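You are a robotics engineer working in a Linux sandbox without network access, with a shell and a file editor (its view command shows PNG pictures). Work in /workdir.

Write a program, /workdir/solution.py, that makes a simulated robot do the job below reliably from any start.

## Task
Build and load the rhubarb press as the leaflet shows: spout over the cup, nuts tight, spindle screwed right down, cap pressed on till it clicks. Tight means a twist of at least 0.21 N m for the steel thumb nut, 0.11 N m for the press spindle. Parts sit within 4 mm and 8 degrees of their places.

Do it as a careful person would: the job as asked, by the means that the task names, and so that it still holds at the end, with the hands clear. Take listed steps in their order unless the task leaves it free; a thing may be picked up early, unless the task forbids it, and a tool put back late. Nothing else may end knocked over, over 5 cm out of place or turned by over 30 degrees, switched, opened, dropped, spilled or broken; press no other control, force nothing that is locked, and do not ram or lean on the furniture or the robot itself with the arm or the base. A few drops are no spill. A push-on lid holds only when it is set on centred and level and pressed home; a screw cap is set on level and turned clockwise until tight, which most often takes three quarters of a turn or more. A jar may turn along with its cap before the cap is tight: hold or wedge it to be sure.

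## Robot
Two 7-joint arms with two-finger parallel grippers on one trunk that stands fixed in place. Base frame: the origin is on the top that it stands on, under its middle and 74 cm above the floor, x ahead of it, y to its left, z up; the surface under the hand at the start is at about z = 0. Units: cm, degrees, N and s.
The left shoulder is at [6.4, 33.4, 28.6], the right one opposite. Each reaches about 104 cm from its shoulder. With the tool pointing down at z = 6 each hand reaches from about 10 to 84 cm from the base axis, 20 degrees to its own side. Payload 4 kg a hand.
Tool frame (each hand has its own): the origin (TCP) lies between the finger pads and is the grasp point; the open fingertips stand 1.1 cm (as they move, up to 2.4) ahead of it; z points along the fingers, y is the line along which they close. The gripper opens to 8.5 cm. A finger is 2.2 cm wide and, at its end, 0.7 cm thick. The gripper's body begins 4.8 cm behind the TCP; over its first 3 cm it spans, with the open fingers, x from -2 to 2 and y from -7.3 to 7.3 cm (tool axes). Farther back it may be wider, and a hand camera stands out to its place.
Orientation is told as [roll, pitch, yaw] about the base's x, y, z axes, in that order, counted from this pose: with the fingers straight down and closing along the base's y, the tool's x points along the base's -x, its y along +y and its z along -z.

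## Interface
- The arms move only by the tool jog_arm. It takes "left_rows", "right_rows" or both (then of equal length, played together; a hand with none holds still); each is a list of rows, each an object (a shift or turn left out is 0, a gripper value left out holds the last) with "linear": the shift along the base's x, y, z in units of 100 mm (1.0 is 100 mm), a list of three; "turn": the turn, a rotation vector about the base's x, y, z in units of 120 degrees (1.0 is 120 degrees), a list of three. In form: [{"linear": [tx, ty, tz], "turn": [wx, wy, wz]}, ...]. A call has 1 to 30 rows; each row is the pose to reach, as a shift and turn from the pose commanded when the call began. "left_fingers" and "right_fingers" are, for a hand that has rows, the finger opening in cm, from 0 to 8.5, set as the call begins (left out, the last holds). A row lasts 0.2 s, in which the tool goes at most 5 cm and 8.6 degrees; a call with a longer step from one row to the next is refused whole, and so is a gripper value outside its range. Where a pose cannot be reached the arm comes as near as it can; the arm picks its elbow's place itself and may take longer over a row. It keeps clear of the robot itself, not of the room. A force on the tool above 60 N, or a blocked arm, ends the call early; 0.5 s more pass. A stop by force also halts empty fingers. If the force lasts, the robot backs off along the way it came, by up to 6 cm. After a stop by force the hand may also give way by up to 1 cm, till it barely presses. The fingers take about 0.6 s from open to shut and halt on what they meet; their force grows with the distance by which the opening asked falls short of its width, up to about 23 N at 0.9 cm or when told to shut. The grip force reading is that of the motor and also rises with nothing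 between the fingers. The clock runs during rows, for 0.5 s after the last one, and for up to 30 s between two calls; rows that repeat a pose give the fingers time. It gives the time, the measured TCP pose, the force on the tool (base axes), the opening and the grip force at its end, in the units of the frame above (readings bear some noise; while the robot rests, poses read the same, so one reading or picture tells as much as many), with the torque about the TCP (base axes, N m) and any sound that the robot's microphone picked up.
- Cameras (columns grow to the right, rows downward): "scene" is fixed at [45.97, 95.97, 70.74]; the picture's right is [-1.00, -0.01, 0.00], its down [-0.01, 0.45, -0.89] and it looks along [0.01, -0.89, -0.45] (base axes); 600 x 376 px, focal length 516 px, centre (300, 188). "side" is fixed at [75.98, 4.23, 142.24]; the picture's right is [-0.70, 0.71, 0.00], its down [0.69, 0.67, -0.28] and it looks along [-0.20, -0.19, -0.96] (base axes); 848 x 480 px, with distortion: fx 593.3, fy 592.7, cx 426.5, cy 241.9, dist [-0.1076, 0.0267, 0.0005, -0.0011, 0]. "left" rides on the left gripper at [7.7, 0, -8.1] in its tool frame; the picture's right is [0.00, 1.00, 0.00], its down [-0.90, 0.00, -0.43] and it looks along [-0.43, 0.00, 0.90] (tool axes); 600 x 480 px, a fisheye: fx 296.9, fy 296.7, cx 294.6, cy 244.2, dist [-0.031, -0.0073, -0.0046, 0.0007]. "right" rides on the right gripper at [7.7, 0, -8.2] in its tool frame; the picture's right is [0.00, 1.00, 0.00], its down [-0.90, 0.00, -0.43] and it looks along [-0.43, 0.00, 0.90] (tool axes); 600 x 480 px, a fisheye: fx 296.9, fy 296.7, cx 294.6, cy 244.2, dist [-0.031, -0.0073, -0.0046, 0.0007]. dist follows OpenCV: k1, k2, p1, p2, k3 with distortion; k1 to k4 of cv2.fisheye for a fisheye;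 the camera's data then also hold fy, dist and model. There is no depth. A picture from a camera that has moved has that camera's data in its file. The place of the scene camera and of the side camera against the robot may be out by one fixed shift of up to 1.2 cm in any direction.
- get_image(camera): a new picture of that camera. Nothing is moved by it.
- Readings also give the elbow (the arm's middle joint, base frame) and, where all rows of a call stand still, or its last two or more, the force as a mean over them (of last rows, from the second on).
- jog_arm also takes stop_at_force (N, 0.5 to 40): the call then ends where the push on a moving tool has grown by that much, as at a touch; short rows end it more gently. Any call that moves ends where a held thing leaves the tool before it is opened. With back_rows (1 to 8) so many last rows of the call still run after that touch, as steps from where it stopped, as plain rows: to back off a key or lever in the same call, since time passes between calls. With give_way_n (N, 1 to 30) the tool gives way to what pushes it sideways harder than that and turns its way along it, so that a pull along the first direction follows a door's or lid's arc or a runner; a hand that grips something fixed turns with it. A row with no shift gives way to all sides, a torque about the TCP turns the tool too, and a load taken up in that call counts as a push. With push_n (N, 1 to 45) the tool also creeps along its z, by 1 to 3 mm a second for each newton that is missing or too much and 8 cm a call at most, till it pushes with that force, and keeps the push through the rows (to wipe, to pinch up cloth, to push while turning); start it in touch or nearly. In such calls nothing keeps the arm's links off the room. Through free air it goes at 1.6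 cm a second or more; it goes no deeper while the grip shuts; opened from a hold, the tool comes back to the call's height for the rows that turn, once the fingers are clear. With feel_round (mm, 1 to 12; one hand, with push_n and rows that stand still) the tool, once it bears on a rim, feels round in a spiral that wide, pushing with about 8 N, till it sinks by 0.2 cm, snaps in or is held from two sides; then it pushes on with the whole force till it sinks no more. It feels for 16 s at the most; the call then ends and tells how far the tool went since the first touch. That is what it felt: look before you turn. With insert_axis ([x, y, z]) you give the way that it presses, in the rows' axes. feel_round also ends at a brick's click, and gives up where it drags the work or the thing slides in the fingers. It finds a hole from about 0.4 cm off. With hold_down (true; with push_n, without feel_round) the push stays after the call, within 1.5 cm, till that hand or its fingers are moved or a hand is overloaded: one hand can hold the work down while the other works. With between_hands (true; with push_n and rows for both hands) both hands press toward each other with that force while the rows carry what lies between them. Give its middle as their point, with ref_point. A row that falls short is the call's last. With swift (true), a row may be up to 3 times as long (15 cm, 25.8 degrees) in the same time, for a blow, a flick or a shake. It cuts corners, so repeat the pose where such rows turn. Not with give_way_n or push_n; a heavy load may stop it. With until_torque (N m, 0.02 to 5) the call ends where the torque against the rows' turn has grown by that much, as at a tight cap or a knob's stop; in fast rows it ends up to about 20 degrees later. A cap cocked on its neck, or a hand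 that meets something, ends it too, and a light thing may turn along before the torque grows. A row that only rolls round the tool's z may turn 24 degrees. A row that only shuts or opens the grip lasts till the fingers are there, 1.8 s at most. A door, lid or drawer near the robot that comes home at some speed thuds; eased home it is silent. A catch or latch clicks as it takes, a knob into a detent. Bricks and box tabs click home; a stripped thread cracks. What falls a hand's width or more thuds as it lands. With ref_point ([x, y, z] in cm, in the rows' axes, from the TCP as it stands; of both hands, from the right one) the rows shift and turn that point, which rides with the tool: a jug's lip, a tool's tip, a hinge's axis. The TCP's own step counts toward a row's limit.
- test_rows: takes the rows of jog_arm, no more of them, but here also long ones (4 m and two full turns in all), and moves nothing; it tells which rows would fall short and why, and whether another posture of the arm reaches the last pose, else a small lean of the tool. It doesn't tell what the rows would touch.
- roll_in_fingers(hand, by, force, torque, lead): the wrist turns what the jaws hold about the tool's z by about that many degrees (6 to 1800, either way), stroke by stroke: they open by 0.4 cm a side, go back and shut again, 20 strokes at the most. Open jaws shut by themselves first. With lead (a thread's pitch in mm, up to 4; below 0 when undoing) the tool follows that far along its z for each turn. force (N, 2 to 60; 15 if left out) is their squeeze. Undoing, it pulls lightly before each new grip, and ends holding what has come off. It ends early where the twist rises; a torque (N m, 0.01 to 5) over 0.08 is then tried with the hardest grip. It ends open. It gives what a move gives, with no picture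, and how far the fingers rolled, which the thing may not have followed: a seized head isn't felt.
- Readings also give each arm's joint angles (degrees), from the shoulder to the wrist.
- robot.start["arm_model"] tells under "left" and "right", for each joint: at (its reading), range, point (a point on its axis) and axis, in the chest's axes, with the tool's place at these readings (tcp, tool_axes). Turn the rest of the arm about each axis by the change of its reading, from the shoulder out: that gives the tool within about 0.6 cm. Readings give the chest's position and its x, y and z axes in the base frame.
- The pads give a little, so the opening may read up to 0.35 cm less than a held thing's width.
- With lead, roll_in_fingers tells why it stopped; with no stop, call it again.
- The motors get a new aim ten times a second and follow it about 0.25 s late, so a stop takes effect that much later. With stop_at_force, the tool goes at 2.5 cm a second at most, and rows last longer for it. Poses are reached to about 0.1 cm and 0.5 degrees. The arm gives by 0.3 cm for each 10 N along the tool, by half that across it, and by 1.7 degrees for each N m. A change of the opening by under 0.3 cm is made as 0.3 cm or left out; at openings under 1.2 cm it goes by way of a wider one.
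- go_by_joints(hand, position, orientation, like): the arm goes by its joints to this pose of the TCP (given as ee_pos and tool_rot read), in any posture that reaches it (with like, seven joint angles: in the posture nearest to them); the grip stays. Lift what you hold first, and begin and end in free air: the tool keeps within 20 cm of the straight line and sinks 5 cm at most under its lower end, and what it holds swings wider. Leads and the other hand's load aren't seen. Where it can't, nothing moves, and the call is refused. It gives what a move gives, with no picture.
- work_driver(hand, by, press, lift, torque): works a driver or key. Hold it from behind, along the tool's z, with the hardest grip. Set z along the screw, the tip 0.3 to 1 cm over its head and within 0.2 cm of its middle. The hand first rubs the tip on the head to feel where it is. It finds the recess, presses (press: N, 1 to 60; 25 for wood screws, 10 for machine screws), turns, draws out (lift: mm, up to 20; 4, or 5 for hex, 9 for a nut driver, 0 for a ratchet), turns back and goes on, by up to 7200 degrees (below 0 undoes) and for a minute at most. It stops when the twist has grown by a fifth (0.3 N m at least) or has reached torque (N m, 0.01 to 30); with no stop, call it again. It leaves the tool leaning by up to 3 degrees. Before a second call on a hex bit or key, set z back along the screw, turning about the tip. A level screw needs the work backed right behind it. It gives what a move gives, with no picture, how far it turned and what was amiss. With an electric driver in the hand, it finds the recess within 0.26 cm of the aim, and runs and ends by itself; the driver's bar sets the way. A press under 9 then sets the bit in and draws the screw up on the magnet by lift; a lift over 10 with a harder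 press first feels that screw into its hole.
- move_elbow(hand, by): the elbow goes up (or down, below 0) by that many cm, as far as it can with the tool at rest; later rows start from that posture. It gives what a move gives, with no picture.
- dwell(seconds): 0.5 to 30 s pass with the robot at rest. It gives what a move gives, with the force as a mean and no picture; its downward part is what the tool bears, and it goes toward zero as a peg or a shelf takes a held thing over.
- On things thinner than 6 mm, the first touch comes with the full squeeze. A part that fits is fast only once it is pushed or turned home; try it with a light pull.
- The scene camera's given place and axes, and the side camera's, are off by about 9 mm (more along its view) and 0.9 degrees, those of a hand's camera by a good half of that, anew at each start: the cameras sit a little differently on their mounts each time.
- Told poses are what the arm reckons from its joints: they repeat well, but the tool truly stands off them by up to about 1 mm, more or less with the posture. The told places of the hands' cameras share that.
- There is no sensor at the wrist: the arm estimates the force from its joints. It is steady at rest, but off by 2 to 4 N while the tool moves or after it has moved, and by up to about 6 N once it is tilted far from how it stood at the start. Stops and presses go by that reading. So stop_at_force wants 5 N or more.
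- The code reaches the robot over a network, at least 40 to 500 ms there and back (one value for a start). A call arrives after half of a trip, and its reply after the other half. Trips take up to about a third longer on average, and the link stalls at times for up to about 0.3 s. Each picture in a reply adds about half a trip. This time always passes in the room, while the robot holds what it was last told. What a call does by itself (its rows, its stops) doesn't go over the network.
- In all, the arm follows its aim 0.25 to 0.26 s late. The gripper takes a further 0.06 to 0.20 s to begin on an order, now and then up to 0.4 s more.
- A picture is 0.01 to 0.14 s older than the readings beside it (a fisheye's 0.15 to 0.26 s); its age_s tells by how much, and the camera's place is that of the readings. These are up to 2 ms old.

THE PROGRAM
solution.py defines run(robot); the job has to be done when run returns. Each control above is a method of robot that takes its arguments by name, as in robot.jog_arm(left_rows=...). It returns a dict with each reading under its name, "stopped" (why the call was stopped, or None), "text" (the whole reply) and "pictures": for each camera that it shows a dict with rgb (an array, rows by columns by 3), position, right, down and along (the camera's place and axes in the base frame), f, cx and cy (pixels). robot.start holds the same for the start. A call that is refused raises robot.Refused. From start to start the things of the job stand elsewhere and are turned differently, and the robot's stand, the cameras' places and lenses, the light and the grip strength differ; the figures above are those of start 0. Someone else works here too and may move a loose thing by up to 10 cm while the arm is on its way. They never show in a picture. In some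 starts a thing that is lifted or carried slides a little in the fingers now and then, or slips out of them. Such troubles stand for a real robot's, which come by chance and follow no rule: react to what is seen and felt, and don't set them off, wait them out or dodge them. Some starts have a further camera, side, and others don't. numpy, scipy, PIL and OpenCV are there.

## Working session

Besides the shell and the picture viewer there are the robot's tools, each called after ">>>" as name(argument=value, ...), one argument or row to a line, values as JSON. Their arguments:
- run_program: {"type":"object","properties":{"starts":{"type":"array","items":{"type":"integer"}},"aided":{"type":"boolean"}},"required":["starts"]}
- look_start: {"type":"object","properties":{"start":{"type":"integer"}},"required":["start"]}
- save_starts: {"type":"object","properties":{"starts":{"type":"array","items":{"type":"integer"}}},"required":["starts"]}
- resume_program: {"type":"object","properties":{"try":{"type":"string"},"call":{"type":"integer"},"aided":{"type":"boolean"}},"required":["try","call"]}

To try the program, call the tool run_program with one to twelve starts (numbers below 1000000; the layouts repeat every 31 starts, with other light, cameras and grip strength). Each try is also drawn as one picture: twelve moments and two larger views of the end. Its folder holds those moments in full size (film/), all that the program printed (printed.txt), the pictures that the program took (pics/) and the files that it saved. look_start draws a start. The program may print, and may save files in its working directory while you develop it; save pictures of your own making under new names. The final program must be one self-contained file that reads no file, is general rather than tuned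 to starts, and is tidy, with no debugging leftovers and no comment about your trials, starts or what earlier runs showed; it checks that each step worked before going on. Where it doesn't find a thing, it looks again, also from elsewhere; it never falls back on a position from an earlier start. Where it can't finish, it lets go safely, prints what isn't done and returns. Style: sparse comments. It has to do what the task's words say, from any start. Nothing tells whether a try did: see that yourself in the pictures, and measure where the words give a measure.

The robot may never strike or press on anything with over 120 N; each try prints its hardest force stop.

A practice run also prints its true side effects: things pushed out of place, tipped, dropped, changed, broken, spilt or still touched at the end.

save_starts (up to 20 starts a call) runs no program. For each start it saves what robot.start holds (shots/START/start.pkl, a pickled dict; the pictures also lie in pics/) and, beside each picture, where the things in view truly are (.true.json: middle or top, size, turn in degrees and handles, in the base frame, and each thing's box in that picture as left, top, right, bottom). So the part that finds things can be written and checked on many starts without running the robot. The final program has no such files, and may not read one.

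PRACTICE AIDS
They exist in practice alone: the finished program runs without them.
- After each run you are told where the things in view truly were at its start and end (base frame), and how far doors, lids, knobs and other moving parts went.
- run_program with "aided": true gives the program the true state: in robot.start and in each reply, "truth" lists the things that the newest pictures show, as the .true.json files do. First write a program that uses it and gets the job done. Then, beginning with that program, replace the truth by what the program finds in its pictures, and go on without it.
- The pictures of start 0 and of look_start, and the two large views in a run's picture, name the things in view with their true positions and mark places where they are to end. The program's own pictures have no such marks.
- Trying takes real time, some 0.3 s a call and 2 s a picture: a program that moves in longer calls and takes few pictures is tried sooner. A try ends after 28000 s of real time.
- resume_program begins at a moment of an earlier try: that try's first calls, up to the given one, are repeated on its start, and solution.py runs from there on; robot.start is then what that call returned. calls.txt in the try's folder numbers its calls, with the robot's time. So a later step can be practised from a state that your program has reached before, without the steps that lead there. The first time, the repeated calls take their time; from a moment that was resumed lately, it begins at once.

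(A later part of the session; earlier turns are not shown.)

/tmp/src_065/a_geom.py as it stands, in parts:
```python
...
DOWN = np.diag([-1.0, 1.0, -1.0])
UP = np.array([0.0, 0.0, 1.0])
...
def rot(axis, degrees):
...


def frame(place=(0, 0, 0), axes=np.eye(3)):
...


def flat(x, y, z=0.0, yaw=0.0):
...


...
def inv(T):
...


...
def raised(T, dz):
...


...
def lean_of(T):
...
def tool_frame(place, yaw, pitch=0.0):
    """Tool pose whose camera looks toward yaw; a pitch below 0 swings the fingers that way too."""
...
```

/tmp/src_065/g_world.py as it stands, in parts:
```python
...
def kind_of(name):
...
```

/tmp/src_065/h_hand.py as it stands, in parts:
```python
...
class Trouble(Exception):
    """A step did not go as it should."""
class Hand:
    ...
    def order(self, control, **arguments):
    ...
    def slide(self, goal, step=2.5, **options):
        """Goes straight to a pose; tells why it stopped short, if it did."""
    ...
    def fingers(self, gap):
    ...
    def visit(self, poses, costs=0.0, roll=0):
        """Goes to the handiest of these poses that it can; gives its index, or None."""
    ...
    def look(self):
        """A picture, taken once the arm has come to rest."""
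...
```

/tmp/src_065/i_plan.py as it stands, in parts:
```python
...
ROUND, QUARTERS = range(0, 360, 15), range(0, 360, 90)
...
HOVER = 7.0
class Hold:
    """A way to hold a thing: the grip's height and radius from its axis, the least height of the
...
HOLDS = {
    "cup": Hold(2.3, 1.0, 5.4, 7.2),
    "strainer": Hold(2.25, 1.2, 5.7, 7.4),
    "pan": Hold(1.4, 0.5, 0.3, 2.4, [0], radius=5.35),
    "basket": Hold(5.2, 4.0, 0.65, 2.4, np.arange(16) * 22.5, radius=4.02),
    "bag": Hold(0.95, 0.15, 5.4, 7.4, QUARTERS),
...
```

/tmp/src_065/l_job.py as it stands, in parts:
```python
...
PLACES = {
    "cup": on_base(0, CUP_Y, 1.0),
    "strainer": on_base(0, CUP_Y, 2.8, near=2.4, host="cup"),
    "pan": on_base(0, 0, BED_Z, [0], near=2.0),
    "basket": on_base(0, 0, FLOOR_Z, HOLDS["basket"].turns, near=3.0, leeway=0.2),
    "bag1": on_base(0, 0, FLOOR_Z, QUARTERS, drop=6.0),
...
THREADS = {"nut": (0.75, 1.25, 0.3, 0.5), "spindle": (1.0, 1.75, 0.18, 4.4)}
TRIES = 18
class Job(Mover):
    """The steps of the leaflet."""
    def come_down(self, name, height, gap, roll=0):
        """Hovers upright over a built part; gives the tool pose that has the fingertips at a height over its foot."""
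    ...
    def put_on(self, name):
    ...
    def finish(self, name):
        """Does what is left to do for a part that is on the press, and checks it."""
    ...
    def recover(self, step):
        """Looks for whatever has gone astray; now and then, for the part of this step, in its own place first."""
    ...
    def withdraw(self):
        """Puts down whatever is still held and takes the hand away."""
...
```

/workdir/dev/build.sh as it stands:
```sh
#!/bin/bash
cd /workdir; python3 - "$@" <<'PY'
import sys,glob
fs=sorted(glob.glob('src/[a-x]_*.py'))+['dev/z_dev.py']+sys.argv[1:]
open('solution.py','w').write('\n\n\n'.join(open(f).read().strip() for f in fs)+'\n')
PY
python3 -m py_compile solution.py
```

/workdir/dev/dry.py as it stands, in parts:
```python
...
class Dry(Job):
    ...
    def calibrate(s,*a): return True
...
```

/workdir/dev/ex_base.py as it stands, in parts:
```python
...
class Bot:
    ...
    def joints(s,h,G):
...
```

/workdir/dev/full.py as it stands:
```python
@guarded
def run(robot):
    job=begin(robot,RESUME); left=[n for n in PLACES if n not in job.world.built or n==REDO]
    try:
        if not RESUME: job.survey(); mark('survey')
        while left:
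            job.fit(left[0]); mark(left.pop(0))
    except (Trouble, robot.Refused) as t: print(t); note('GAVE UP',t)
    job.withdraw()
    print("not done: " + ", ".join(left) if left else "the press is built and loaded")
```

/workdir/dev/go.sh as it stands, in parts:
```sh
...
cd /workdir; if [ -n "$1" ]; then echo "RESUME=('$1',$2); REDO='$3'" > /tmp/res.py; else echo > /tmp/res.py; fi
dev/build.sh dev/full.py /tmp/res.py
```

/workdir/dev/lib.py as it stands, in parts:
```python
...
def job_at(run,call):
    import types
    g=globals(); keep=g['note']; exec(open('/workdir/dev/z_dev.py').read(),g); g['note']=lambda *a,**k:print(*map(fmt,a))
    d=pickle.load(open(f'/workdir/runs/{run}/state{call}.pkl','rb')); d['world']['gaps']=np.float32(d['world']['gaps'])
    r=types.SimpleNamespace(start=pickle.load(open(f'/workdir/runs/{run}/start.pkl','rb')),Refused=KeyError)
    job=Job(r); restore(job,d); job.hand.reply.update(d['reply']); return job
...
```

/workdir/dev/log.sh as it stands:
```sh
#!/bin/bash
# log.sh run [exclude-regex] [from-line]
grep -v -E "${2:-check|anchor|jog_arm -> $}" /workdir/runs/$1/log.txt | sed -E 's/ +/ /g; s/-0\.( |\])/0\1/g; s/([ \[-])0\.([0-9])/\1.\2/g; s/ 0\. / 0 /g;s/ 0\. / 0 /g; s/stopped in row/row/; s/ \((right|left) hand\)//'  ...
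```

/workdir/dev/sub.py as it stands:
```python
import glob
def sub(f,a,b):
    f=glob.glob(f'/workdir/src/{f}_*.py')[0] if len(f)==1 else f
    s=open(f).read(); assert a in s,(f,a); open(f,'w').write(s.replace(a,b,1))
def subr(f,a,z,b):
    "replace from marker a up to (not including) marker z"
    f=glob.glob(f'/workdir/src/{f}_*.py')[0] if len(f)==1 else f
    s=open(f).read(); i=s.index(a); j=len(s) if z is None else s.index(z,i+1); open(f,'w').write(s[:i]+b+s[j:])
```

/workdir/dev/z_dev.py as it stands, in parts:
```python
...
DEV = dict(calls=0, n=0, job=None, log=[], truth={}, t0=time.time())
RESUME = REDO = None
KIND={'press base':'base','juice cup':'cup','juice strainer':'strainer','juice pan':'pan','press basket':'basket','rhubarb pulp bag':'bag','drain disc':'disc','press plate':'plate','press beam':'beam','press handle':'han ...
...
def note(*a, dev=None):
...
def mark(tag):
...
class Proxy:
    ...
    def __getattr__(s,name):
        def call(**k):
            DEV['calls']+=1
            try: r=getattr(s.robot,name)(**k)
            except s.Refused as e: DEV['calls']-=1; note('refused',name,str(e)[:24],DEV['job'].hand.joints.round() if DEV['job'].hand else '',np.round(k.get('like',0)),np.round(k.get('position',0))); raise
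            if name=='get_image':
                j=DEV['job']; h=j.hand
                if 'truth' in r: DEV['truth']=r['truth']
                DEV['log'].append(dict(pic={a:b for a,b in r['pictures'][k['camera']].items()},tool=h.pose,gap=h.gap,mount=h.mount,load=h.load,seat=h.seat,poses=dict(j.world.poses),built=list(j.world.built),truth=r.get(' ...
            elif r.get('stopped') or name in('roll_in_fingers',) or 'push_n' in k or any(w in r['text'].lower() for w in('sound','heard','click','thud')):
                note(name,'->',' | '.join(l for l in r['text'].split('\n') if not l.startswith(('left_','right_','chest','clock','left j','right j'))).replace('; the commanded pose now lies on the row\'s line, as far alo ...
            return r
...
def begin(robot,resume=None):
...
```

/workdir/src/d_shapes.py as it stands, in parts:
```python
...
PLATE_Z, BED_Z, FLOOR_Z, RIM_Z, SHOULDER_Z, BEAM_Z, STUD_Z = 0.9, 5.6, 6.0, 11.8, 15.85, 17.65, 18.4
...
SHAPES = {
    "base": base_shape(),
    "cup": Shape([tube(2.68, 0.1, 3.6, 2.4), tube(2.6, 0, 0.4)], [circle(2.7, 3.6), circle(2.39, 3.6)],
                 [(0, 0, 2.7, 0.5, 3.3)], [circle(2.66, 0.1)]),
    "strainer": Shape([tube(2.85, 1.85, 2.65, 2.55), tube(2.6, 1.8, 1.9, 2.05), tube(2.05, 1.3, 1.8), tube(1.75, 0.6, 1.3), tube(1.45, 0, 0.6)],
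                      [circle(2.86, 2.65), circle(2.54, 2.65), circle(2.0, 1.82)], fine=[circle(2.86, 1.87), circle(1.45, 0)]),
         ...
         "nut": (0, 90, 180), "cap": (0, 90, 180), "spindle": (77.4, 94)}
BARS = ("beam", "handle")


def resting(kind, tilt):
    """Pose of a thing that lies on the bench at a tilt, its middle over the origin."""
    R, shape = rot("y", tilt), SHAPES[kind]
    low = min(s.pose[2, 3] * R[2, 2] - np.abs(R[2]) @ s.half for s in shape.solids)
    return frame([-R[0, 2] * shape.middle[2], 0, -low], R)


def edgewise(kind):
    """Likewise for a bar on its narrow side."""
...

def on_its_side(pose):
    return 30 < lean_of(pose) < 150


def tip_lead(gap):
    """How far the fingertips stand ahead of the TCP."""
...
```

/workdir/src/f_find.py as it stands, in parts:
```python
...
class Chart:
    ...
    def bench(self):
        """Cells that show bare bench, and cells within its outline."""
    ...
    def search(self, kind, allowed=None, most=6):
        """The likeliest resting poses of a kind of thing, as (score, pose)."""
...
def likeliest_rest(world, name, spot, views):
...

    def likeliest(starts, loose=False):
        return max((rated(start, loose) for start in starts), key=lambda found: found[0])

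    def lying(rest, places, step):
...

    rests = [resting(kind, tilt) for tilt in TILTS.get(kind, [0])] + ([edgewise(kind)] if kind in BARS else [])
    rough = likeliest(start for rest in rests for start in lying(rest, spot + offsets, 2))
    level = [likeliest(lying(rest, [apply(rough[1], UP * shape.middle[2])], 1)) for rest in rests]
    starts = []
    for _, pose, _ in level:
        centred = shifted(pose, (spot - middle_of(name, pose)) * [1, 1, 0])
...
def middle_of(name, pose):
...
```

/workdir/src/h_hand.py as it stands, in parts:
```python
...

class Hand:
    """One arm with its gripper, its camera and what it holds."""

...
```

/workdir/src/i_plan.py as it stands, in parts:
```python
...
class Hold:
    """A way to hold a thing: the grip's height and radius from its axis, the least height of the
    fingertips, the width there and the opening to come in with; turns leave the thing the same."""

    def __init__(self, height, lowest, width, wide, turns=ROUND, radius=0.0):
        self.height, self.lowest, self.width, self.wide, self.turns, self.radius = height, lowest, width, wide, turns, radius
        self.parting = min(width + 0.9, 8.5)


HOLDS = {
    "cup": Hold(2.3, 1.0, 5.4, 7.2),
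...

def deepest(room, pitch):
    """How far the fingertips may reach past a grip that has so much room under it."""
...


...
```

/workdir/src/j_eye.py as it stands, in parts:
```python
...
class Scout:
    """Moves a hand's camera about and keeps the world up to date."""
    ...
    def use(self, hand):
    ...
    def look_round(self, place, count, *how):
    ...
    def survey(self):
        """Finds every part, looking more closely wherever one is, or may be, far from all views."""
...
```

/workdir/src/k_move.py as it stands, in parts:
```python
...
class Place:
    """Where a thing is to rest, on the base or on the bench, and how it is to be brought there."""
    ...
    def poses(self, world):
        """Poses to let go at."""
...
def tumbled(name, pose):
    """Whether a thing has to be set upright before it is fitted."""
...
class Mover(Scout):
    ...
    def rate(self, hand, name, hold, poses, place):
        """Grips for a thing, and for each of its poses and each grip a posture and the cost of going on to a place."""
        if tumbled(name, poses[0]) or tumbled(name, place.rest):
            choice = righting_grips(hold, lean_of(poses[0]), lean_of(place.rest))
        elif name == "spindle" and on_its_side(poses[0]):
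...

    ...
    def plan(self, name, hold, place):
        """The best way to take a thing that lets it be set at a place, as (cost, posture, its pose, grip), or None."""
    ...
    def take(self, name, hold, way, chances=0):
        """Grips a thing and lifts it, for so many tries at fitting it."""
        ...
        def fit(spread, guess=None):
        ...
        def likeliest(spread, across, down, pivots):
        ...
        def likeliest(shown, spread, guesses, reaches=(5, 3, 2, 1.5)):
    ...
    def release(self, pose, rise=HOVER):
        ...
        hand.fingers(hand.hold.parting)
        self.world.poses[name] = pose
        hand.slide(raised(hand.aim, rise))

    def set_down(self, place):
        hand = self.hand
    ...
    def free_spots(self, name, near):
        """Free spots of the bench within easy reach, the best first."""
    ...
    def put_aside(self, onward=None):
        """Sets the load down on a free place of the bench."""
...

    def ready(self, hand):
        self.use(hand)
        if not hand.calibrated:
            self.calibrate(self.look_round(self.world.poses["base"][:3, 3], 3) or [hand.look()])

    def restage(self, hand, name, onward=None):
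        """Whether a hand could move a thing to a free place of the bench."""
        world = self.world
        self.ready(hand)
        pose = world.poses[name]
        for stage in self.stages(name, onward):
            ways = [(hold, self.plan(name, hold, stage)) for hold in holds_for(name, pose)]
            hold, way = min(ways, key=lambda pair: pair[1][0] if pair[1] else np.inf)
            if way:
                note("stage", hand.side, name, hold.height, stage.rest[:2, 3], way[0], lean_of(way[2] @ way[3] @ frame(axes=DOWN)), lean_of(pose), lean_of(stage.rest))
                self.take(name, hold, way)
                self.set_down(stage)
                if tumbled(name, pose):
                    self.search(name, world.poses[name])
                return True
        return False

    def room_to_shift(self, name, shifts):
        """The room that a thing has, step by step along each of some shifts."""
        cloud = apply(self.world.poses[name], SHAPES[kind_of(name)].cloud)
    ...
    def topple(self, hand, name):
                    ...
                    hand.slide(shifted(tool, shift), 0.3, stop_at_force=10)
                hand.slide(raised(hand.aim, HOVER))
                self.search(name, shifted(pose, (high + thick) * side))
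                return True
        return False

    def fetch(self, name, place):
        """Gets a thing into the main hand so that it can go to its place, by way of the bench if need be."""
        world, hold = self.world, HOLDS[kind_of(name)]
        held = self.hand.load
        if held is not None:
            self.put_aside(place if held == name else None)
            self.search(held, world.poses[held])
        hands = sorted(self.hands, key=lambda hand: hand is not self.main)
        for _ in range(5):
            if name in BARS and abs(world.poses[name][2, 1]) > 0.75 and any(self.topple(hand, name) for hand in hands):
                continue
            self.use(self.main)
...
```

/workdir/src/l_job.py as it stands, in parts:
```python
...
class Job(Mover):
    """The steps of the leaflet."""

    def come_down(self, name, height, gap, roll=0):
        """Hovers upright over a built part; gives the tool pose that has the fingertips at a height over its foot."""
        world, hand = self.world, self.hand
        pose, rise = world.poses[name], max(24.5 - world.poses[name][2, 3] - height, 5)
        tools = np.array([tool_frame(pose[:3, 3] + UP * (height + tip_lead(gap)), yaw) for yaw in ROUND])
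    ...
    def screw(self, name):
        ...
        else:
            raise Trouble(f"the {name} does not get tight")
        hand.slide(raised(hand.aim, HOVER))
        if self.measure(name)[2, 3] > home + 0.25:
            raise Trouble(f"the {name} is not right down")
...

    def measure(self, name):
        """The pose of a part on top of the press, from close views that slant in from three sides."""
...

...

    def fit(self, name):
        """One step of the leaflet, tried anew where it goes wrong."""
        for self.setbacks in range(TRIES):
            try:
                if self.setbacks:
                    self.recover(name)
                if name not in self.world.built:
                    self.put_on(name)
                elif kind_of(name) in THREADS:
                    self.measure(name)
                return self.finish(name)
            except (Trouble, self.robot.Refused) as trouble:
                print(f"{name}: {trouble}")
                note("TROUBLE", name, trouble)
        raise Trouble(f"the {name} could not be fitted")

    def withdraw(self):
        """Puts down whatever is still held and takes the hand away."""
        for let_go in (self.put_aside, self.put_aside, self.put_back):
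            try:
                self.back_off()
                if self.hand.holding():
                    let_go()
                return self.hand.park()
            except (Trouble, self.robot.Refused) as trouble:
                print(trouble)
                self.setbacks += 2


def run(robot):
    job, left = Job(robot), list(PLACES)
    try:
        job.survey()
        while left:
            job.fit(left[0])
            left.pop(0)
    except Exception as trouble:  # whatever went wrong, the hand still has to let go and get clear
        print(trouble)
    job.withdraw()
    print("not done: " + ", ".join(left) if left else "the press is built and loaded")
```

View /workdir/pics/m1.png

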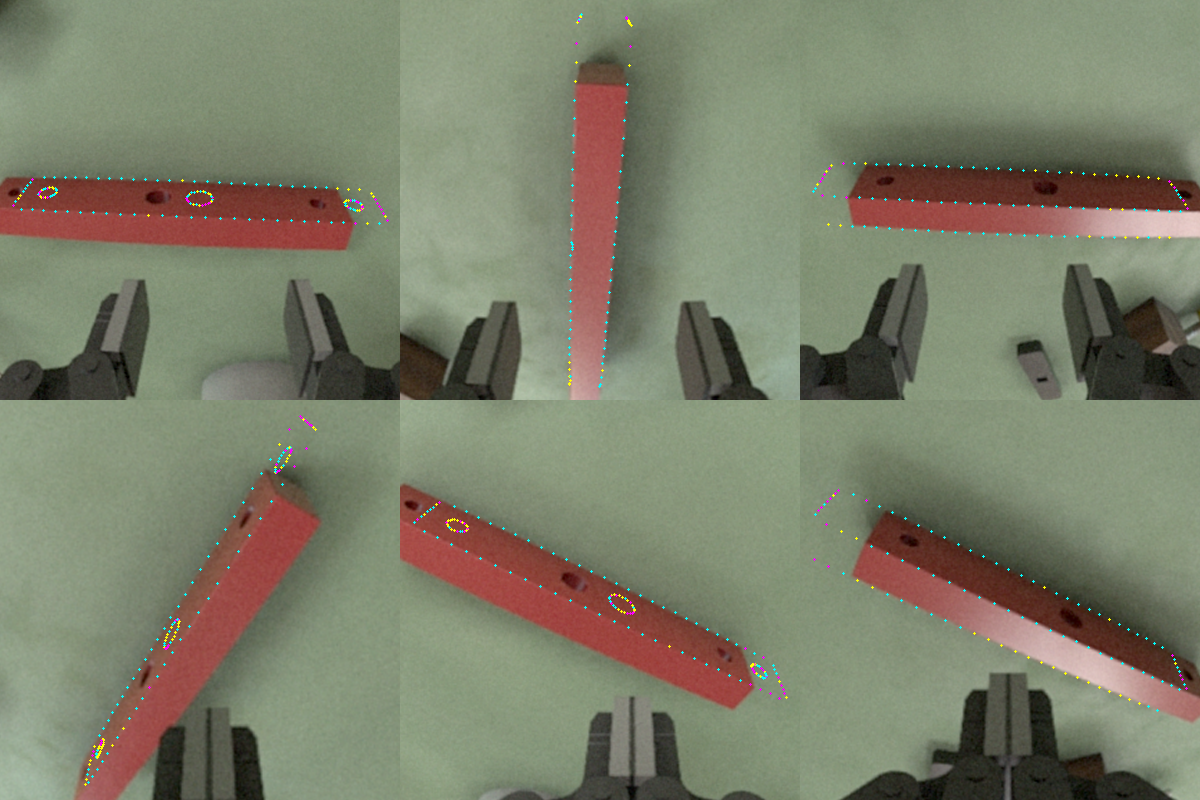

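```bash
cd /workdir; cp /tmp/src_065/k_move.py src/k_move.py; python3 - <<'E'
import sys; sys.path.insert(0,'dev')
from sub import *
subr('d','def resting(','def on_its_side','''def resting(kind, tilt, axis="y"):
    """Pose of a thing that lies on the bench at a tilt, its middle over the origin."""
    R, shape = rot(axis, tilt), SHAPES[kind]
    low = min(s.pose[2, 3] * R[2, 2] - np.abs(R[2]) @ s.half for s in shape.solids)
    return frame([*-R[:2, 2] * shape.middle[2], -low], R)


''')
sub('d','''BARS = ("beam", "handle")''','''BARS = ("beam", "handle")  # these may come to stand on a narrow side''')
sub('f','''([edgewise(kind)] if kind in BARS else [])''','''([resting(kind, 90, "x")] if kind in BARS else [])''')
sub('f','''    starts = []
    for _, pose, _ in level:''','''    if kind in BARS:
        level = [likeliest(pose @ flat(along, 0) for along in np.linspace(-0.5, 0.5, 11) * shape.reach) for _, pose, _ in level]
    starts = []
    for _, pose, _ in level:''')
sub('i','''turns leave the thing the same."""

    def __init__(self, height, lowest, width, wide, turns=ROUND, radius=0.0):
        self.height, self.lowest, self.width, self.wide, self.turns, self.radius = height, lowest, width, wide, turns, radius
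        self.parting = min(width + 0.9, 8.5)
''','''turns leave the thing the same.

    A hold for tipping a thing over brings its own grips."""

    def __init__(self, height, lowest, width, wide, turns=ROUND, radius=0.0, grips=()):
        self.height, self.lowest, self.width, self.wide, self.turns, self.radius = height, lowest, width, wide, turns, radius
        self.parting, self.grips = min(width + 0.9, 8.5), grips
''')
sub('i','''def deepest(''','''def off_edge(kind):
    """A hold on a bar that stands on a narrow side, and a pose from which it falls flat."""
    _, high, thick = 2 * SHAPES[kind].bounds.half
    grips = [(inv(resting(kind, 90, "x")) @ tool_frame(UP * (high - 0.8), yaw, pitch) @ flat(0, 0, -tip_lead(thick)), 0.8 * pitch)
             for yaw in (0, 180) for pitch in (0, 15, 30, 45)]
    return Hold(0, 0, thick, thick + 1.6, [0], grips=grips), resting(kind, 45, "x")


def end_over_end():
    """A hold on one end of the beam, and a pose from which it falls on its other face."""
    hold = copy.copy(HOLDS["beam"])
    hold.grips = [(tool_frame((-7.2, 0, 1.15), 180, pitch) @ flat(0, 0, 0.8 - tip_lead(hold.width)), 0) for pitch in (52, 58, 64)]
    return hold, resting("beam", 138)


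def deepest(''')
sub('k','''        if tumbled(name, poses[0]) or tumbled(name, place.rest):
''','''        if hold.grips:
            choice = hold.grips
        elif tumbled(name, poses[0]) or tumbled(name, place.rest):
''')
sub('k','''        self.world.poses[name] = pose
        hand.slide(raised(hand.aim, rise))''','''        self.world.poses[name] = pose
        if hand.hold.grips:
            hand.slide(hand.aim @ flat(0, 0, -2.5), 0.5)
        hand.slide(raised(hand.aim, rise))''')
subr('k','    def restage(','        pose = world.poses[name]\n        for stage','''    def ready(self, hand):
        self.use(hand)
        if not hand.calibrated:
            self.calibrate(self.look_round(self.world.poses["base"][:3, 3], 3) or [hand.look()])

    def tip_over(self, hand, name, hold, rest):
        """Whether a hand could take a bar and let it go, on a free place of the bench, at a tilt from which it falls flat."""
        self.ready(hand)
        for spot in itertools.islice(self.free_spots(name, self.world.poses[name][:3, 3]), 8):
            stage = Place(flat(*spot) @ rest, ROUND, on_base=False)
            way = self.plan(name, hold, stage)
            if way:
                note("tip", hand.side, name, spot, way[0], lean_of(way[2] @ way[3] @ frame(axes=DOWN)))
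                self.take(name, hold, way)
                self.set_down(stage)
                self.search(name, self.world.poses[name])
                return True
        return False

    def restage(self, hand, name, onward=None):
        """Whether a hand could move a thing to a free place of the bench."""
        world = self.world
        self.ready(hand)
''')
sub('k','''        held = self.hand.load
        if held is not None:
            self.put_aside(place if held == name else None)
            self.search(held, world.poses[held])
        hands = sorted(self.hands, key=lambda hand: hand is not self.main)
        for _ in range(5):
            self.use(self.main)
''','''        self.empty_hand(place if self.hand.load == name else None)
        hands = self.both_hands()
        for _ in range(5):
            if name in BARS and world.poses[name][2, 1] > 0.75 and any(self.tip_over(hand, name, *off_edge(name)) for hand in hands):
                continue
            self.use(self.main)
''')
sub('k','''    def fetch(''','''    def both_hands(self):
        return sorted(self.hands, key=lambda hand: hand is not self.main)

    def empty_hand(self, onward=None):
        held = self.hand.load
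        if held is not None:
            self.put_aside(onward)
            self.search(held, self.world.poses[held])

    def fetch(''')
sub('h','''class Hand:''','''class UpsideDown(Exception):
    """The spindle finds no thread in the beam."""


class Hand:''')
sub('l','''        else:
            raise Trouble(f"the {name} does not get tight")
''','''        else:
            hand.slide(raised(hand.aim, HOVER))
            if name == "spindle" and self.measure(name)[2, 3] < home + 0.25:
                raise UpsideDown("the spindle is right down and turns freely")
            raise Trouble(f"the {name} does not get tight")
''')
sub('l','''    def measure(self, name):''','''    def unscrew(self, name):
        """Undoes a nut till it comes away in the fingers."""
        world, hand, hold = self.world, self.hand, HOLDS["nut"]
        _, lead, torque, tips = THREADS["nut"]
        self.measure(name)
        tool = self.come_down(name, tips, hold.parting, 110)
        if hand.slide(tool, stop_at_force=9):
            raise Trouble(f"the fingers met something on the way down to the {name}")
        hand.seat = inv(tool) @ world.poses[name]
        for _ in range(6):
            stopped = hand.order("roll_in_fingers", hand=hand.side, by=-720, lead=-lead, force=40, torque=3 * torque)
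            hand.aim = hand.pose
            note("unrolled", hand.reply["fingers rolled"], stopped, hand.gap, hand.pose[2, 3] - tool[2, 3], hand.joints[6])
            if abs(hand.gap - hold.width) < 0.3:
                hand.load, hand.hold, hand.held, hand.lifted_to = name, hold, hand.gap, hand.joints
                world.built.remove(name)
                del world.poses[name]
                return hand.slide(raised(hand.aim, HOVER), 0.5, stop_at_force=12)
        raise Trouble(f"the {name} does not come off")

    def measure(self, name):''')
subr('l','    def fit(self, name):','    def withdraw','''    def fit(self, name):
        if name not in self.world.built:
            self.put_on(name)
        elif kind_of(name) in THREADS:
            self.measure(name)
        self.finish(name)

    def take_off(self, name):
        """Moves a part from the press to the bench."""
        world = self.world
        if name in world.built and kind_of(name) == "nut":
            self.unscrew(name)
        elif name in world.built:
            world.built.remove(name)
        if self.hand.load is None and middle_of(name, world.poses[name])[2] > RIM_Z:
            if not self.restage(self.main, name):
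                raise Trouble(f"the {name} cannot be taken off")
        self.empty_hand()

    def turn_over(self, name):
        self.empty_hand()
        if on_its_side(self.world.poses[name]):
            return
        if not any(self.tip_over(hand, name, *end_over_end()) for hand in self.both_hands()):
            self.restage(self.main, name)
            raise Trouble(f"no hand can turn the {name} over")

    def persist(self, action, name):
        """Does one thing to a part, and tries anew where it goes wrong."""
        for self.setbacks in range(TRIES):
            try:
                if self.setbacks:
                    self.recover(name)
                return action(name)
            except (Trouble, self.robot.Refused) as trouble:
                print(f"{name}: {trouble}")
                note("TROUBLE", name, trouble)
        raise Trouble(f"the {name} could not be fitted")

    def build(self):
        """The leaflet's steps; a beam that has fallen may prove to be upside down, and is then turned over."""
        turned_over = 0
        while self.left:
            try:
                self.persist(self.fit, self.left[0])
                note("MARK", self.left[0])
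                self.left.pop(0)
            except UpsideDown as trouble:
                print(f"spindle: {trouble}")
                if turned_over == 2:
                    raise
                self.left, turned_over = ["beam", "nut1", "nut2", *self.left], turned_over + 1
                for name in self.left[3::-1]:
                    self.persist(self.take_off, name)
                    note("MARK", "off", name)
                self.persist(self.turn_over, "beam")
                note("MARK", "turned")

''')
sub('l','''    """The steps of the leaflet."""
''','''    """The steps of the leaflet."""

    def __init__(self, robot):
        super().__init__(robot)
        self.left = list(PLACES)
''')
subr('l','    job, left = Job(robot)',None,'''    job = Job(robot)
    try:
        job.survey()
        job.build()
    except Exception as trouble:  # whatever went wrong, the hand still has to let go and get clear
        print(trouble)
    job.withdraw()
    print("not done: " + ", ".join(job.left) if job.left else "the press is built and loaded")
''')
# dev harness
sub('dev/z_dev.py','''    tag=''
''','''    tag=''
    if a[0]=='MARK' and a[-1]!='s': return mark(' '.join(a[1:]))
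''')
open('dev/full.py','w').write('''TRIES=7
@guarded
def run(robot):
    job=begin(robot,RESUME); job.left=[n for n in PLACES if n not in job.world.built or n==REDO]
    try:
        if not RESUME: job.survey(); mark('survey')
        job.build()
    except (Trouble, UpsideDown, robot.Refused) as t: print(t); note('GAVE UP',t)
    job.withdraw()
    print("not done: " + ", ".join(job.left) if job.left else "the press is built and loaded")
''')
E
python3 dev/edge.py | grep -v rests; cat dev/dry.py | head -50; grep -n "def take" -A32 src/k_move.py | grep -n "seat\|lifted"
```

```text
   [19.6   9.21  0.  ] [19.1, 12.0, 1.7] -78.0 90 -> [-0.07 -0.08  0.  ] 102 20
   [21.27  9.12  0.  ] [20.5, 12.3, 1.7] -74.0 90 -> [-0.01 -0.05  0.  ] 105 21
   [21.89 10.09  0.  ] [21.2, 12.5, 1.7] -72.0 90 -> [-0.02 -0.08  0.  ] 108 21
   [18.36 10.91  0.  ] [18.4, 11.6, 1.7] -78.0 90 -> [-0.02 -0.1   0.  ] 102 21
   [21.68 10.03  0.  ] [21.3, 12.2, 1.7] -78.0 90 -> [-0.08 -0.07  0.  ] 101 20
   [17.99 11.57  0.  ] [18.0, 11.6, 0.9] -81.0 180 -> [-0.02 -0.08  0.  ] 99 21
exec(open('/workdir/dev/lib.py').read())
import warnings; warnings.filterwarnings("ignore")
LOG=[]
def note(*a,**k):
    if a[0] in('stage','TROUBLE'): LOG.append(' '.join(str(x) for x in a))
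    if a[0]=='inland': LOG.append(f'{a[1]} {a[2]:.0f}-{a[3]:.0f}')
class Kin:
    class Refused(Exception): pass
    def __init__(s,k):
        s.start=pickle.load(open(f'/workdir/shots/{k}/start.pkl','rb')); s.r={a:b for a,b in s.start.items() if a.startswith(('left_','right_'))}; s.arms={h:Arm(s.start,h) for h in('left','right')}; s.job=None; s.n=0
    def put(s,h,q,T):
        s.n+=1
        s.r[h+'_joint angles']=list(q); s.r[h+'_ee_pos']=list(T[:3,3]); s.r[h+'_tool_rot']=list(Rotation.from_matrix(T[:3,:3]@DOWN).as_euler('xyz',degrees=True))
        return dict(s.r,stopped=None,text='heard: snap')
    def go_by_joints(s,hand,position,orientation,like): return s.put(hand,like,frame(position,Rotation.from_euler('xyz',orientation,degrees=True).as_matrix()@DOWN))
    def jog_arm(s,**k):
        h='left' if 'left_rows' in k else 'right'; T0=reading_frame(s.r,h); q=np.array(s.r[h+'_joint angles'])
        for row in k[h+'_rows']:
            T=frame(T0[:3,3]+10*np.array(row.get('linear',[0,0,0])),Rotation.from_rotvec(120*np.array(row['turn']),degrees=True).as_matrix()@T0[:3,:3])
            q2,ok=s.arms[h].refine([q],T[None],rounds=15)
            if ok[0] and s.arms[h].slack(q2[0])>-.6: q=q2[0]; last=T
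            else:
                last=s.arms[h].chain(q)[0][0]
                if T[2,3]<33: LOG.append(f'jog short {s.cur} z{T[2,3]:.0f} q{np.round(q2[0])}')
                break
        if h+'_fingers' in k: s.r[h+'_finger_gap']=k[h+'_fingers'] or s.width
        return s.put(h,q,last)
    def roll_in_fingers(s,**k): s.job.world.poses[s.cur][2,3]=PLACES[s.cur].rest[2,3]-THREADS[kind_of(s.cur)][0]; return dict(s.r,stopped='torque asked',text='',**{'fingers rolled':0})
Hand.look=lambda s:types.SimpleNamespace(pose=s.pose@s.camera,tool=s.pose)
import types,os
class Dry(Job):
    def review(s,*a): pass
    def take(s,name,hold,*a): s.robot.width=hold.width; return Job.take(s,name,hold,*a)
    def see_load(s,*a,**k): return True
    def see_base(s,*a): return s.world.poses['base']
    def calibrate(s,*a): return True
    def lower(s,pose): s.hand.slide(raised(s.hand.aim,-s.height(pose))); return 0
    def start_nut(s,place): pose=s.bring(place); s.lower(pose); s.release(pose,5)
    def seen_from_above(s,name,view): return True
    def seen_close(s,name,views): return s.world.poses[name]
def latest(k):
    for d in sorted(glob.glob('/workdir/runs/0[3-9]*_start*')+glob.glob('/workdir/runs/1*_start*'),reverse=True):
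        if int(d.split('start')[1])%31==k and os.path.exists(d+'/log.txt'):
            m=[l for l in open(d+'/log.txt') if 'MARK survey' in l]
            if m: return d,int(m[0][1:].split('|')[0])
def setup(k):
    d,c=latest(k); st=pickle.load(open(f'{d}/state{c}.pkl','rb')); r=Kin(k); r.start=pickle.load(open(d+'/start.pkl','rb')); r.arms={h:Arm(r.start,h) for h in('left','right')}
    job=r.job=Dry(r); W=job.world; W.__dict__.update(st['world']); W.gaps=np.float32(W.gaps)
    p=W.poses.get('spindle')
    if p is not None and lean_of(p)>45: W.poses['spindle']=flat(*apply(p,UP*SHAPES['spindle'].middle[2])[:2],0,heading(p[:3,2]))@resting('spindle',94 if k==4 else 77.4)
18:97-        hand.load, hand.hold, hand.held, hand.lifted_to, hand.chances = name, hold, hand.gap, q, chances
19:98-        hand.seat = inv(hand.pose) @ world.poses.pop(name)
25:104-        hand.lifted_to = hand.joints
30:109-        balls, low, here = hand.balls(), raised(hand.aim, 1.5), middle_of(hand.load, hand.aim @ hand.seat)
```

```bash
cd /workdir; python3 - <<'E'
import sys; sys.path.insert(0,'dev')
from sub import *
sub('dev/z_dev.py',"""            DEV['calls']+=1
""","""            if time.time()-DEV['t0']>DEV.get('cap',2700): raise SystemError('real time cap')
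            DEV['calls']+=1
""")
E
cat > dev/bars.py <<'E'
DEV['cap']=1100; TRIES=4
def true_of(job,name):
    ts=[t for t in DEV['truth'] if KIND.get(t['name'])==kind_of(name)]
    if not ts: return 'unseen',None
    t=ts[0]; return f"true {t['centre']} t{t['tilt']} err {np.array(t['centre'])-middle_of(name,job.world.poses[name])}",t['tilt']
def toss(job,name,rng):
    job.fetch(name,PLACES[name]); h=job.hand; p=next(job.free_spots(name,job.world.poses['base'][:3,3])); a=rng.uniform(35,60)
    goals=[frame(p+UP*rng.uniform(8,11),rot('z',y)@rot('x',a*s))@frame(-SHAPES[name].middle)@inv(h.seat) for y in range(0,360,45) for s in(1,-1)]
    h.visit(goals); at=h.pose@h.seat; h.load=None; h.fingers(8); h.slide(h.aim@flat(0,0,-4)); Scout.search(job,name,at)
@guarded
def run(robot):
    job=begin(robot,RESUME); job.survey(); mark('survey'); W=job.world; rng=np.random.default_rng(int(abs(robot.start['left_ee_pos'][0])*100))
    job.persist(job.turn_over,'beam'); note('FLIPPED',*true_of(job,'beam')); mark('flipped')
    for k in range(6):
        job.persist(lambda n:toss(job,n,rng),'handle'); t=true_of(job,'handle'); note('TOSSED',*t)
        if t[1]==90:
            job.persist(lambda n:job.fetch(n,PLACES[n]),'handle'); job.empty_hand(); note('RIGHTED',*true_of(job,'handle')); break
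    job.withdraw()
E
dev/build.sh dev/bars.py
```

```text
(no output)
```

>>> run_program(
  starts=[1,14,23],
  aided=true,
)

```text
start 1: the program ran to its end; ended at 341 s after 149 calls; force stops 0; side effects: none; picture: runs/070_start1/film.png
truly, at the start (base frame, cm): press base middle [54.1, -35.7, 9.2], turned 135.0 degrees; juice cup middle [61.4, -17.8, 1.8], turned 128.0 degrees; juice strainer middle [44.7, -11.0, 1.3], turned 29.0 degrees; juice pan middle [79.0, -42.1, 1.1], turned 143.0 degrees; press basket middle [95.1, -50.0, 2.9], turned -171.0 degrees; rhubarb pulp bag middle [67.3, -50.3, 0.9], turned 17.0 degrees; drain disc middle [61.5, -61.3, 0.5], turned -111.0 degrees; rhubarb pulp bag middle [48.7, -55.7, 0.9], turned 89.0 degrees; press plate middle [66.9, -27.7, 1.4], turned -136.0 degrees; press beam middle [19.1, -5.8, 0.9], turned 106.0 degrees; press handle middle [38.3, -38.9, 0.7], turned -59.0 degrees; steel thumb nut middle [48.8, -20.6, 0.8], turned -98.0 degrees; steel thumb nut middle [41.6, -21.4, 0.8], turned 117.0 degrees; press spindle middle [54.7, -13.2, 1.4], turned 67.0 degrees; spindle cap middle [39.1, -6.7, 0.9], turned -85.0 degrees; rhubarb press leaflet middle [24.5, -55.1, 13.3], turned 134.0 degrees
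truly, at the end (base frame, cm): press base middle [54.1, -35.7, 9.2], turned 135.0 degrees; juice cup middle [61.4, -17.8, 1.8], turned 128.0 degrees; juice strainer middle [44.7, -11.0, 1.3], turned 29.0 degrees; juice pan middle [79.0, -42.1, 1.1], turned 143.0 degrees; press basket middle [95.1, -50.0, 2.9], turned -171.0 degrees; rhubarb pulp bag middle [67.3, -50.3, 0.9], turned 17.0 degrees; drain disc middle [61.5, -61.3, 0.5], turned -111.0 degrees; rhubarb pulp bag middle [48.7, -55.7, 0.9], turned 89.0 degrees; press plate middle [66.9, -27.7, 1.4], turned -136.0 degrees; press beam middle [24.6, 3.8, 0.9], turned 150.0 degrees; press handle middle [38.3, -38.9, 0.7], turned -59.0 degrees; steel thumb nut middle [48.8, -20.6, 0.8], turned -98.0 degrees; steel thumb nut middle [41.6, -21.4, 0.8], turned 117.0 degrees; press spindle middle [54.7, -13.2, 1.4], turned 67.0 degrees; spindle cap middle [39.1, -6.7, 0.9], turned -85.0 degrees; spindle holder middle [37.5, -16.2, 2.3], turned 135.0 degrees
beam: no hand can turn the beam over
beam: no hand can turn the beam over
beam: no hand can turn the beam over
beam: no hand can turn the beam over
EXC Trouble('the beam could not be fitted') persist:2366 < run:2501 < run:2478

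start 14: the program ran to its end; ended at 361 s after 138 calls; force stops 0; side effects: none; picture: runs/070_start14/film.png
truly, at the start (base frame, cm): press base middle [41.0, 46.3, 9.2], turned -48.0 degrees; juice cup middle [16.4, 40.0, 1.8], turned 34.0 degrees; juice strainer middle [25.7, 54.6, 1.3], turned -90.0 degrees; juice pan middle [49.0, 65.4, 1.1], turned -143.0 degrees; press basket middle [55.7, 79.2, 2.9], turned -94.0 degrees; rhubarb pulp bag middle [81.1, 58.8, 0.9], turned 171.0 degrees; drain disc middle [66.6, 73.4, 0.5], turned 156.0 degrees; rhubarb pulp bag middle [58.0, 52.1, 0.9], turned 111.0 degrees; press plate middle [69.9, 49.7, 1.4], turned -48.0 degrees; press beam middle [24.8, 8.8, 0.9], turned -60.0 degrees; press handle middle [23.0, 22.6, 0.7], turned -42.0 degrees; steel thumb nut middle [31.5, 26.6, 0.8], turned 85.0 degrees; steel thumb nut middle [47.3, 28.6, 0.8], turned -33.0 degrees; press spindle middle [25.8, 38.6, 4.2], turned -136.0 degrees; spindle cap middle [22.5, 34.1, 0.9], turned -80.0 degrees; rhubarb press leaflet middle [62.7, 16.0, 13.3], turned -148.0 degrees
truly, at the end (base frame, cm): press base middle [41.0, 46.3, 9.2], turned -48.0 degrees; juice cup middle [16.4, 40.0, 1.8], turned 34.0 degrees; juice strainer middle [25.7, 54.6, 1.3], turned -90.0 degrees; juice pan middle [49.0, 65.4, 1.1], turned -143.0 degrees; press basket middle [55.7, 79.2, 2.9], turned -94.0 degrees; rhubarb pulp bag middle [81.1, 58.8, 0.9], turned 171.0 degrees; drain disc middle [66.6, 73.4, 0.5], turned 156.0 degrees; rhubarb pulp bag middle [58.0, 52.1, 0.9], turned 111.0 degrees; press plate middle [69.9, 49.7, 1.4], turned -48.0 degrees; press beam middle [19.6, -14.4, 0.9], turned -135.0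 degrees; press handle middle [23.0, 22.6, 0.7], turned -42.0 degrees; steel thumb nut middle [31.5, 26.6, 0.8], turned 85.0 degrees; steel thumb nut middle [47.3, 28.6, 0.8], turned -33.0 degrees; press spindle middle [25.8, 38.6, 4.2], turned -136.0 degrees; spindle cap middle [22.5, 34.1, 0.9], turned -80.0 degrees
beam: no hand can turn the beam over
beam: no hand can turn the beam over
beam: no hand can turn the beam over
beam: no hand can turn the beam over
EXC Trouble('the beam could not be fitted') persist:2366 < run:2501 < run:2478

start 23: the program ran to its end; ended at 370 s after 161 calls; force stops 0; side effects: none; picture: runs/070_start23/film.png
truly, at the start (base frame, cm): press base middle [33.5, -62.1, 9.2], turned 94.0 degrees; juice cup middle [48.3, -59.3, 1.8], turned -92.0 degrees; juice strainer middle [50.4, -69.7, 1.3], turned -91.0 degrees; juice pan middle [45.7, -82.9, 1.1], turned 78.0 degrees; press basket middle [38.5, -97.3, 2.9], turned 1.0 degrees; rhubarb pulp bag middle [16.5, -64.1, 0.9], turned -66.0 degrees; drain disc middle [27.3, -85.8, 0.5], turned 107.0 degrees; rhubarb pulp bag middle [21.1, -94.7, 0.9], turned -160.0 degrees; press plate middle [16.9, -73.9, 1.4], turned -173.0 degrees; press beam middle [39.1, -21.3, 0.9], turned -130.0 degrees; press handle middle [21.6, -45.5, 0.7], turned -159.0 degrees; steel thumb nut middle [40.6, -45.3, 0.8], turned -11.0 degrees; steel thumb nut middle [33.7, -43.6, 0.8], turned 79.0 degrees; press spindle middle [24.0, -31.4, 1.4], turned 141.0 degrees; spindle cap middle [48.5, -34.7, 0.9], turned -81.0 degrees; rhubarb press leaflet middle [-0.5, -61.3, 13.3], turned 93.0 degrees
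truly, at the end (base frame, cm): press base middle [33.5, -62.1, 9.2], turned 94.0 degrees; juice cup middle [48.3, -59.3, 1.8], turned -92.0 degrees; juice strainer middle [50.4, -69.7, 1.3], turned -91.0 degrees; juice pan middle [45.7, -82.9, 1.1], turned 78.0 degrees; press basket middle [38.5, -97.3, 2.9], turned 1.0 degrees; rhubarb pulp bag middle [16.5, -64.1, 0.9], turned -66.0 degrees; drain disc middle [27.3, -85.8, 0.5], turned 107.0 degrees; rhubarb pulp bag middle [21.1, -94.7, 0.9], turned -160.0 degrees; press plate middle [16.9, -73.9, 1.4], turned -173.0 degrees; press beam middle [21.0, 3.7, 0.9], turned 135.0 degrees; press handle middle [21.6, -45.5, 0.7], turned -159.0 degrees; steel thumb nut middle [40.6, -45.3, 0.8], turned -11.0 degrees; steel thumb nut middle [33.7, -43.6, 0.8], turned 79.0 degrees; press spindle middle [24.0, -31.4, 1.4], turned 141.0 degrees; spindle cap middle [48.5, -34.7, 0.9], turned -81.0 degrees; spindle holder middle [35.0, -38.0, 2.3], turned 90.0 degrees
beam: no hand can turn the beam over
beam: no hand can turn the beam over
beam: the beam slipped out of the fingers
beam: no hand can turn the beam over
EXC Trouble('the beam could not be fitted') persist:2366 < run:2501 < run:2478
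```

```bash
cd /workdir; for r in $(ls runs | tail -3); do echo == $r; dev/log.sh $r 'check|anchor|survey [0-9]|calibrated|search|jog_arm -> $|ways|gripped handle|seat handle|rests' | head -40; done
```

```text
== 070_start1
[52|p14] stage right beam 1.00 [ 51.64 -80.23] 14.62 10.00 .00 .00
[61|p15] gripped beam 3.40 [ .2 -.8 .1]
[63|p16]#1 seat beam .73 [ .02 0 .01 0 -.01 0 ]
[70|p17]#2 load beam .44 .00 .68 [-.11 -.01 .02 -.03 .08 0 ]
[72|p17] jog_arm -> row 11: force
[72|p17] lowered -.01 [ 1.2 .6 -3.8]
[74|p17] TROUBLE beam no hand can turn the beam over
[79|p17] stage right beam 1.00 [24.64 .77] 5.33 .00 .00 .00
[86|p18] gripped beam 3.40 [ .1 .6 -.1]
[88|p19]#3 seat beam .66 [-.02 -.08 .01 -.01 -.04 .09]
[94|p20]#4 load beam .71 -.05 .73 False
[96|p20] jog_arm -> row 8: force
[96|p20] lowered .09 [ .1 1.8 -3. ]
[98|p20] TROUBLE beam no hand can turn the beam over
[104|p20] stage right beam 1.00 [ 51.64 -77.23] 17.56 .00 .00 .00
[112|p21] gripped beam 3.40 [ .6 .5 -.1]
[114|p22]#5 seat beam .66 [ .01 .05 .01 0 -.04 -.06]
[121|p23]#6 load beam .55 .04 .67 False
[123|p23] jog_arm -> row 11: force
[123|p23] lowered -.02 [-.9 1.6 -2.7]
[125|p23] TROUBLE beam no hand can turn the beam over
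[130|p23] stage right beam 1.00 [24.64 3.77] 17.47 10.00 .00 .00
[137|p24] gripped beam 3.40 [.8 .5 0 ]
[139|p25]#7 seat beam .76 [-.01 -.05 .02 0 -.08 -.03]
[145|p26]#8 load beam .74 .01 .80 False
[147|p26] jog_arm -> row 10: force
[147|p26] lowered -.01 [ .1 .6 -2.3]
[149|p26] TROUBLE beam no hand can turn the beam over
[149|p26] EXC Trouble('the beam could not be fitted') persist:2366 < run:2501 < run:2478
== 070_start14
[47|p12] stage left beam 1.00 [ 34.68 -14.34] 14.43 10.00 .00 .00
[55|p13] gripped beam 3.40 [ 1.3 -.5 5.6]
[57|p14]#1 seat beam .69 [ .08 -.06 -.02 -.01 -.23 .11]
[61|p15]#2 load beam .65 .03 .67 False
[63|p15] jog_arm -> row 10: force
[63|p15] lowered .00 [ .7 -.4 -2. ]
[65|p15] TROUBLE beam no hand can turn the beam over
[71|p15] stage left beam 1.00 [22.68 .66] 6.29 .00 .00 .00
[79|p16] gripped beam 3.40 [ .9 -.2 5.6]
[81|p17]#3 seat beam .61 [ .05 -.01 -.03 0 -.15 0 ]
[85|p18]#4 load beam .62 .03 .70 False
[87|p18] jog_arm -> row 10: force
[87|p18] lowered -.02 [ 2.2 .5 -2.1]
[89|p18] TROUBLE beam no hand can turn the beam over
[95|p18] stage left beam 1.00 [ 37.68 -14.34] 16.42 .00 .00 .00
[103|p19] gripped beam 3.40 [ .2 -.6 3.7]
[105|p20]#5 seat beam .73 [ .01 -.07 0 0 -.15 -.06]
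[109|p21]#6 load beam .80 .01 .80 False
[111|p21] jog_arm -> row 11: force
[111|p21] lowered .01 [ 1.8 .4 -.1]
[113|p21] TROUBLE beam no hand can turn the beam over
[119|p21] stage left beam 1.00 [ 19.68 -14.34] 17.37 10.00 .00 .00
[128|p22] gripped beam 3.40 [ 1.3 -1.2 .5]
[130|p23]#7 seat beam .81 [ .01 0 0 0 -.06 -.03]
[134|p24]#8 load beam .76 .01 .78 False
[136|p24] jog_arm -> row 9: force
[136|p24] lowered .01 [ 2.1 -.9 -1.4]
[138|p24] TROUBLE beam no hand can turn the beam over
[138|p24] EXC Trouble('the beam could not be fitted') persist:2366 < run:2501 < run:2478
== 070_start23
[39|p10] stage right beam 1.00 [29.92 -2.36] 10.45 .00 .00 .00
[47|p11] gripped beam 3.40 [2.3 .8 .3]
[49|p12]#1 seat beam .72 [-.01 -.07 -.01 0 -.02 .05]
[53|p13]#2 load beam .77 -.02 .77 False
[55|p13] jog_arm -> row 9: force
[55|p13] lowered .03 [-.9 .7 -1.3]
[57|p13] TROUBLE beam no hand can turn the beam over
[62|p13] stage right beam 1.00 [ 2.92 -98.36] 6.01 .00 .00 .00
[70|p14] gripped beam 3.40 [0. 1.1 .8]
[72|p15]#3 seat beam .75 [ .01 -.01 -.01 0 -.1 -.02]
[78|p16]#4 load beam .71 -.02 .72 False
[80|p16] jog_arm -> row 10: force
[80|p16] lowered -.03 [ 2.1 1.2 -1.1]
[82|p16] TROUBLE beam no hand can turn the beam over
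[87|p16] stage right beam 1.00 [26.92 3.64] 7.74 .00 .00 .00
[94|p17] gripped beam 3.40 [.7 1. .9]
[96|p18]#5 seat beam .70 [ .02 -.04 .02 0 -.1 .06]
[99|p18] go_by_joints -> heard: thud | stopped: the held thing left the tool; the commanded pose is now the measured one
[99|p18] TROUBLE beam the beam slipped out of the fingers
[104|p19]#7 inspect beam .25 .67 [-.22 -1.02] .57
[144|p31] stage right beam 1.00 [20.92 3.64] 14.65 10.00 .00 .00
[151|p32] gripped beam 3.40 [2. .2 2.2]
[153|p33]#8 seat beam .61 [ .03 -.07 -.01 0 -.17 -.05]
[157|p34]#9 load beam .69 -.02 .69 False
[159|p34] jog_arm -> row 9: force
[159|p34] lowered .04 [-.3 .2 -2.5]
[161|p34] TROUBLE beam no hand can turn the beam over
[161|p34] EXC Trouble('the beam could not be fitted') persist:2366 < run:2501 < run:2478
```

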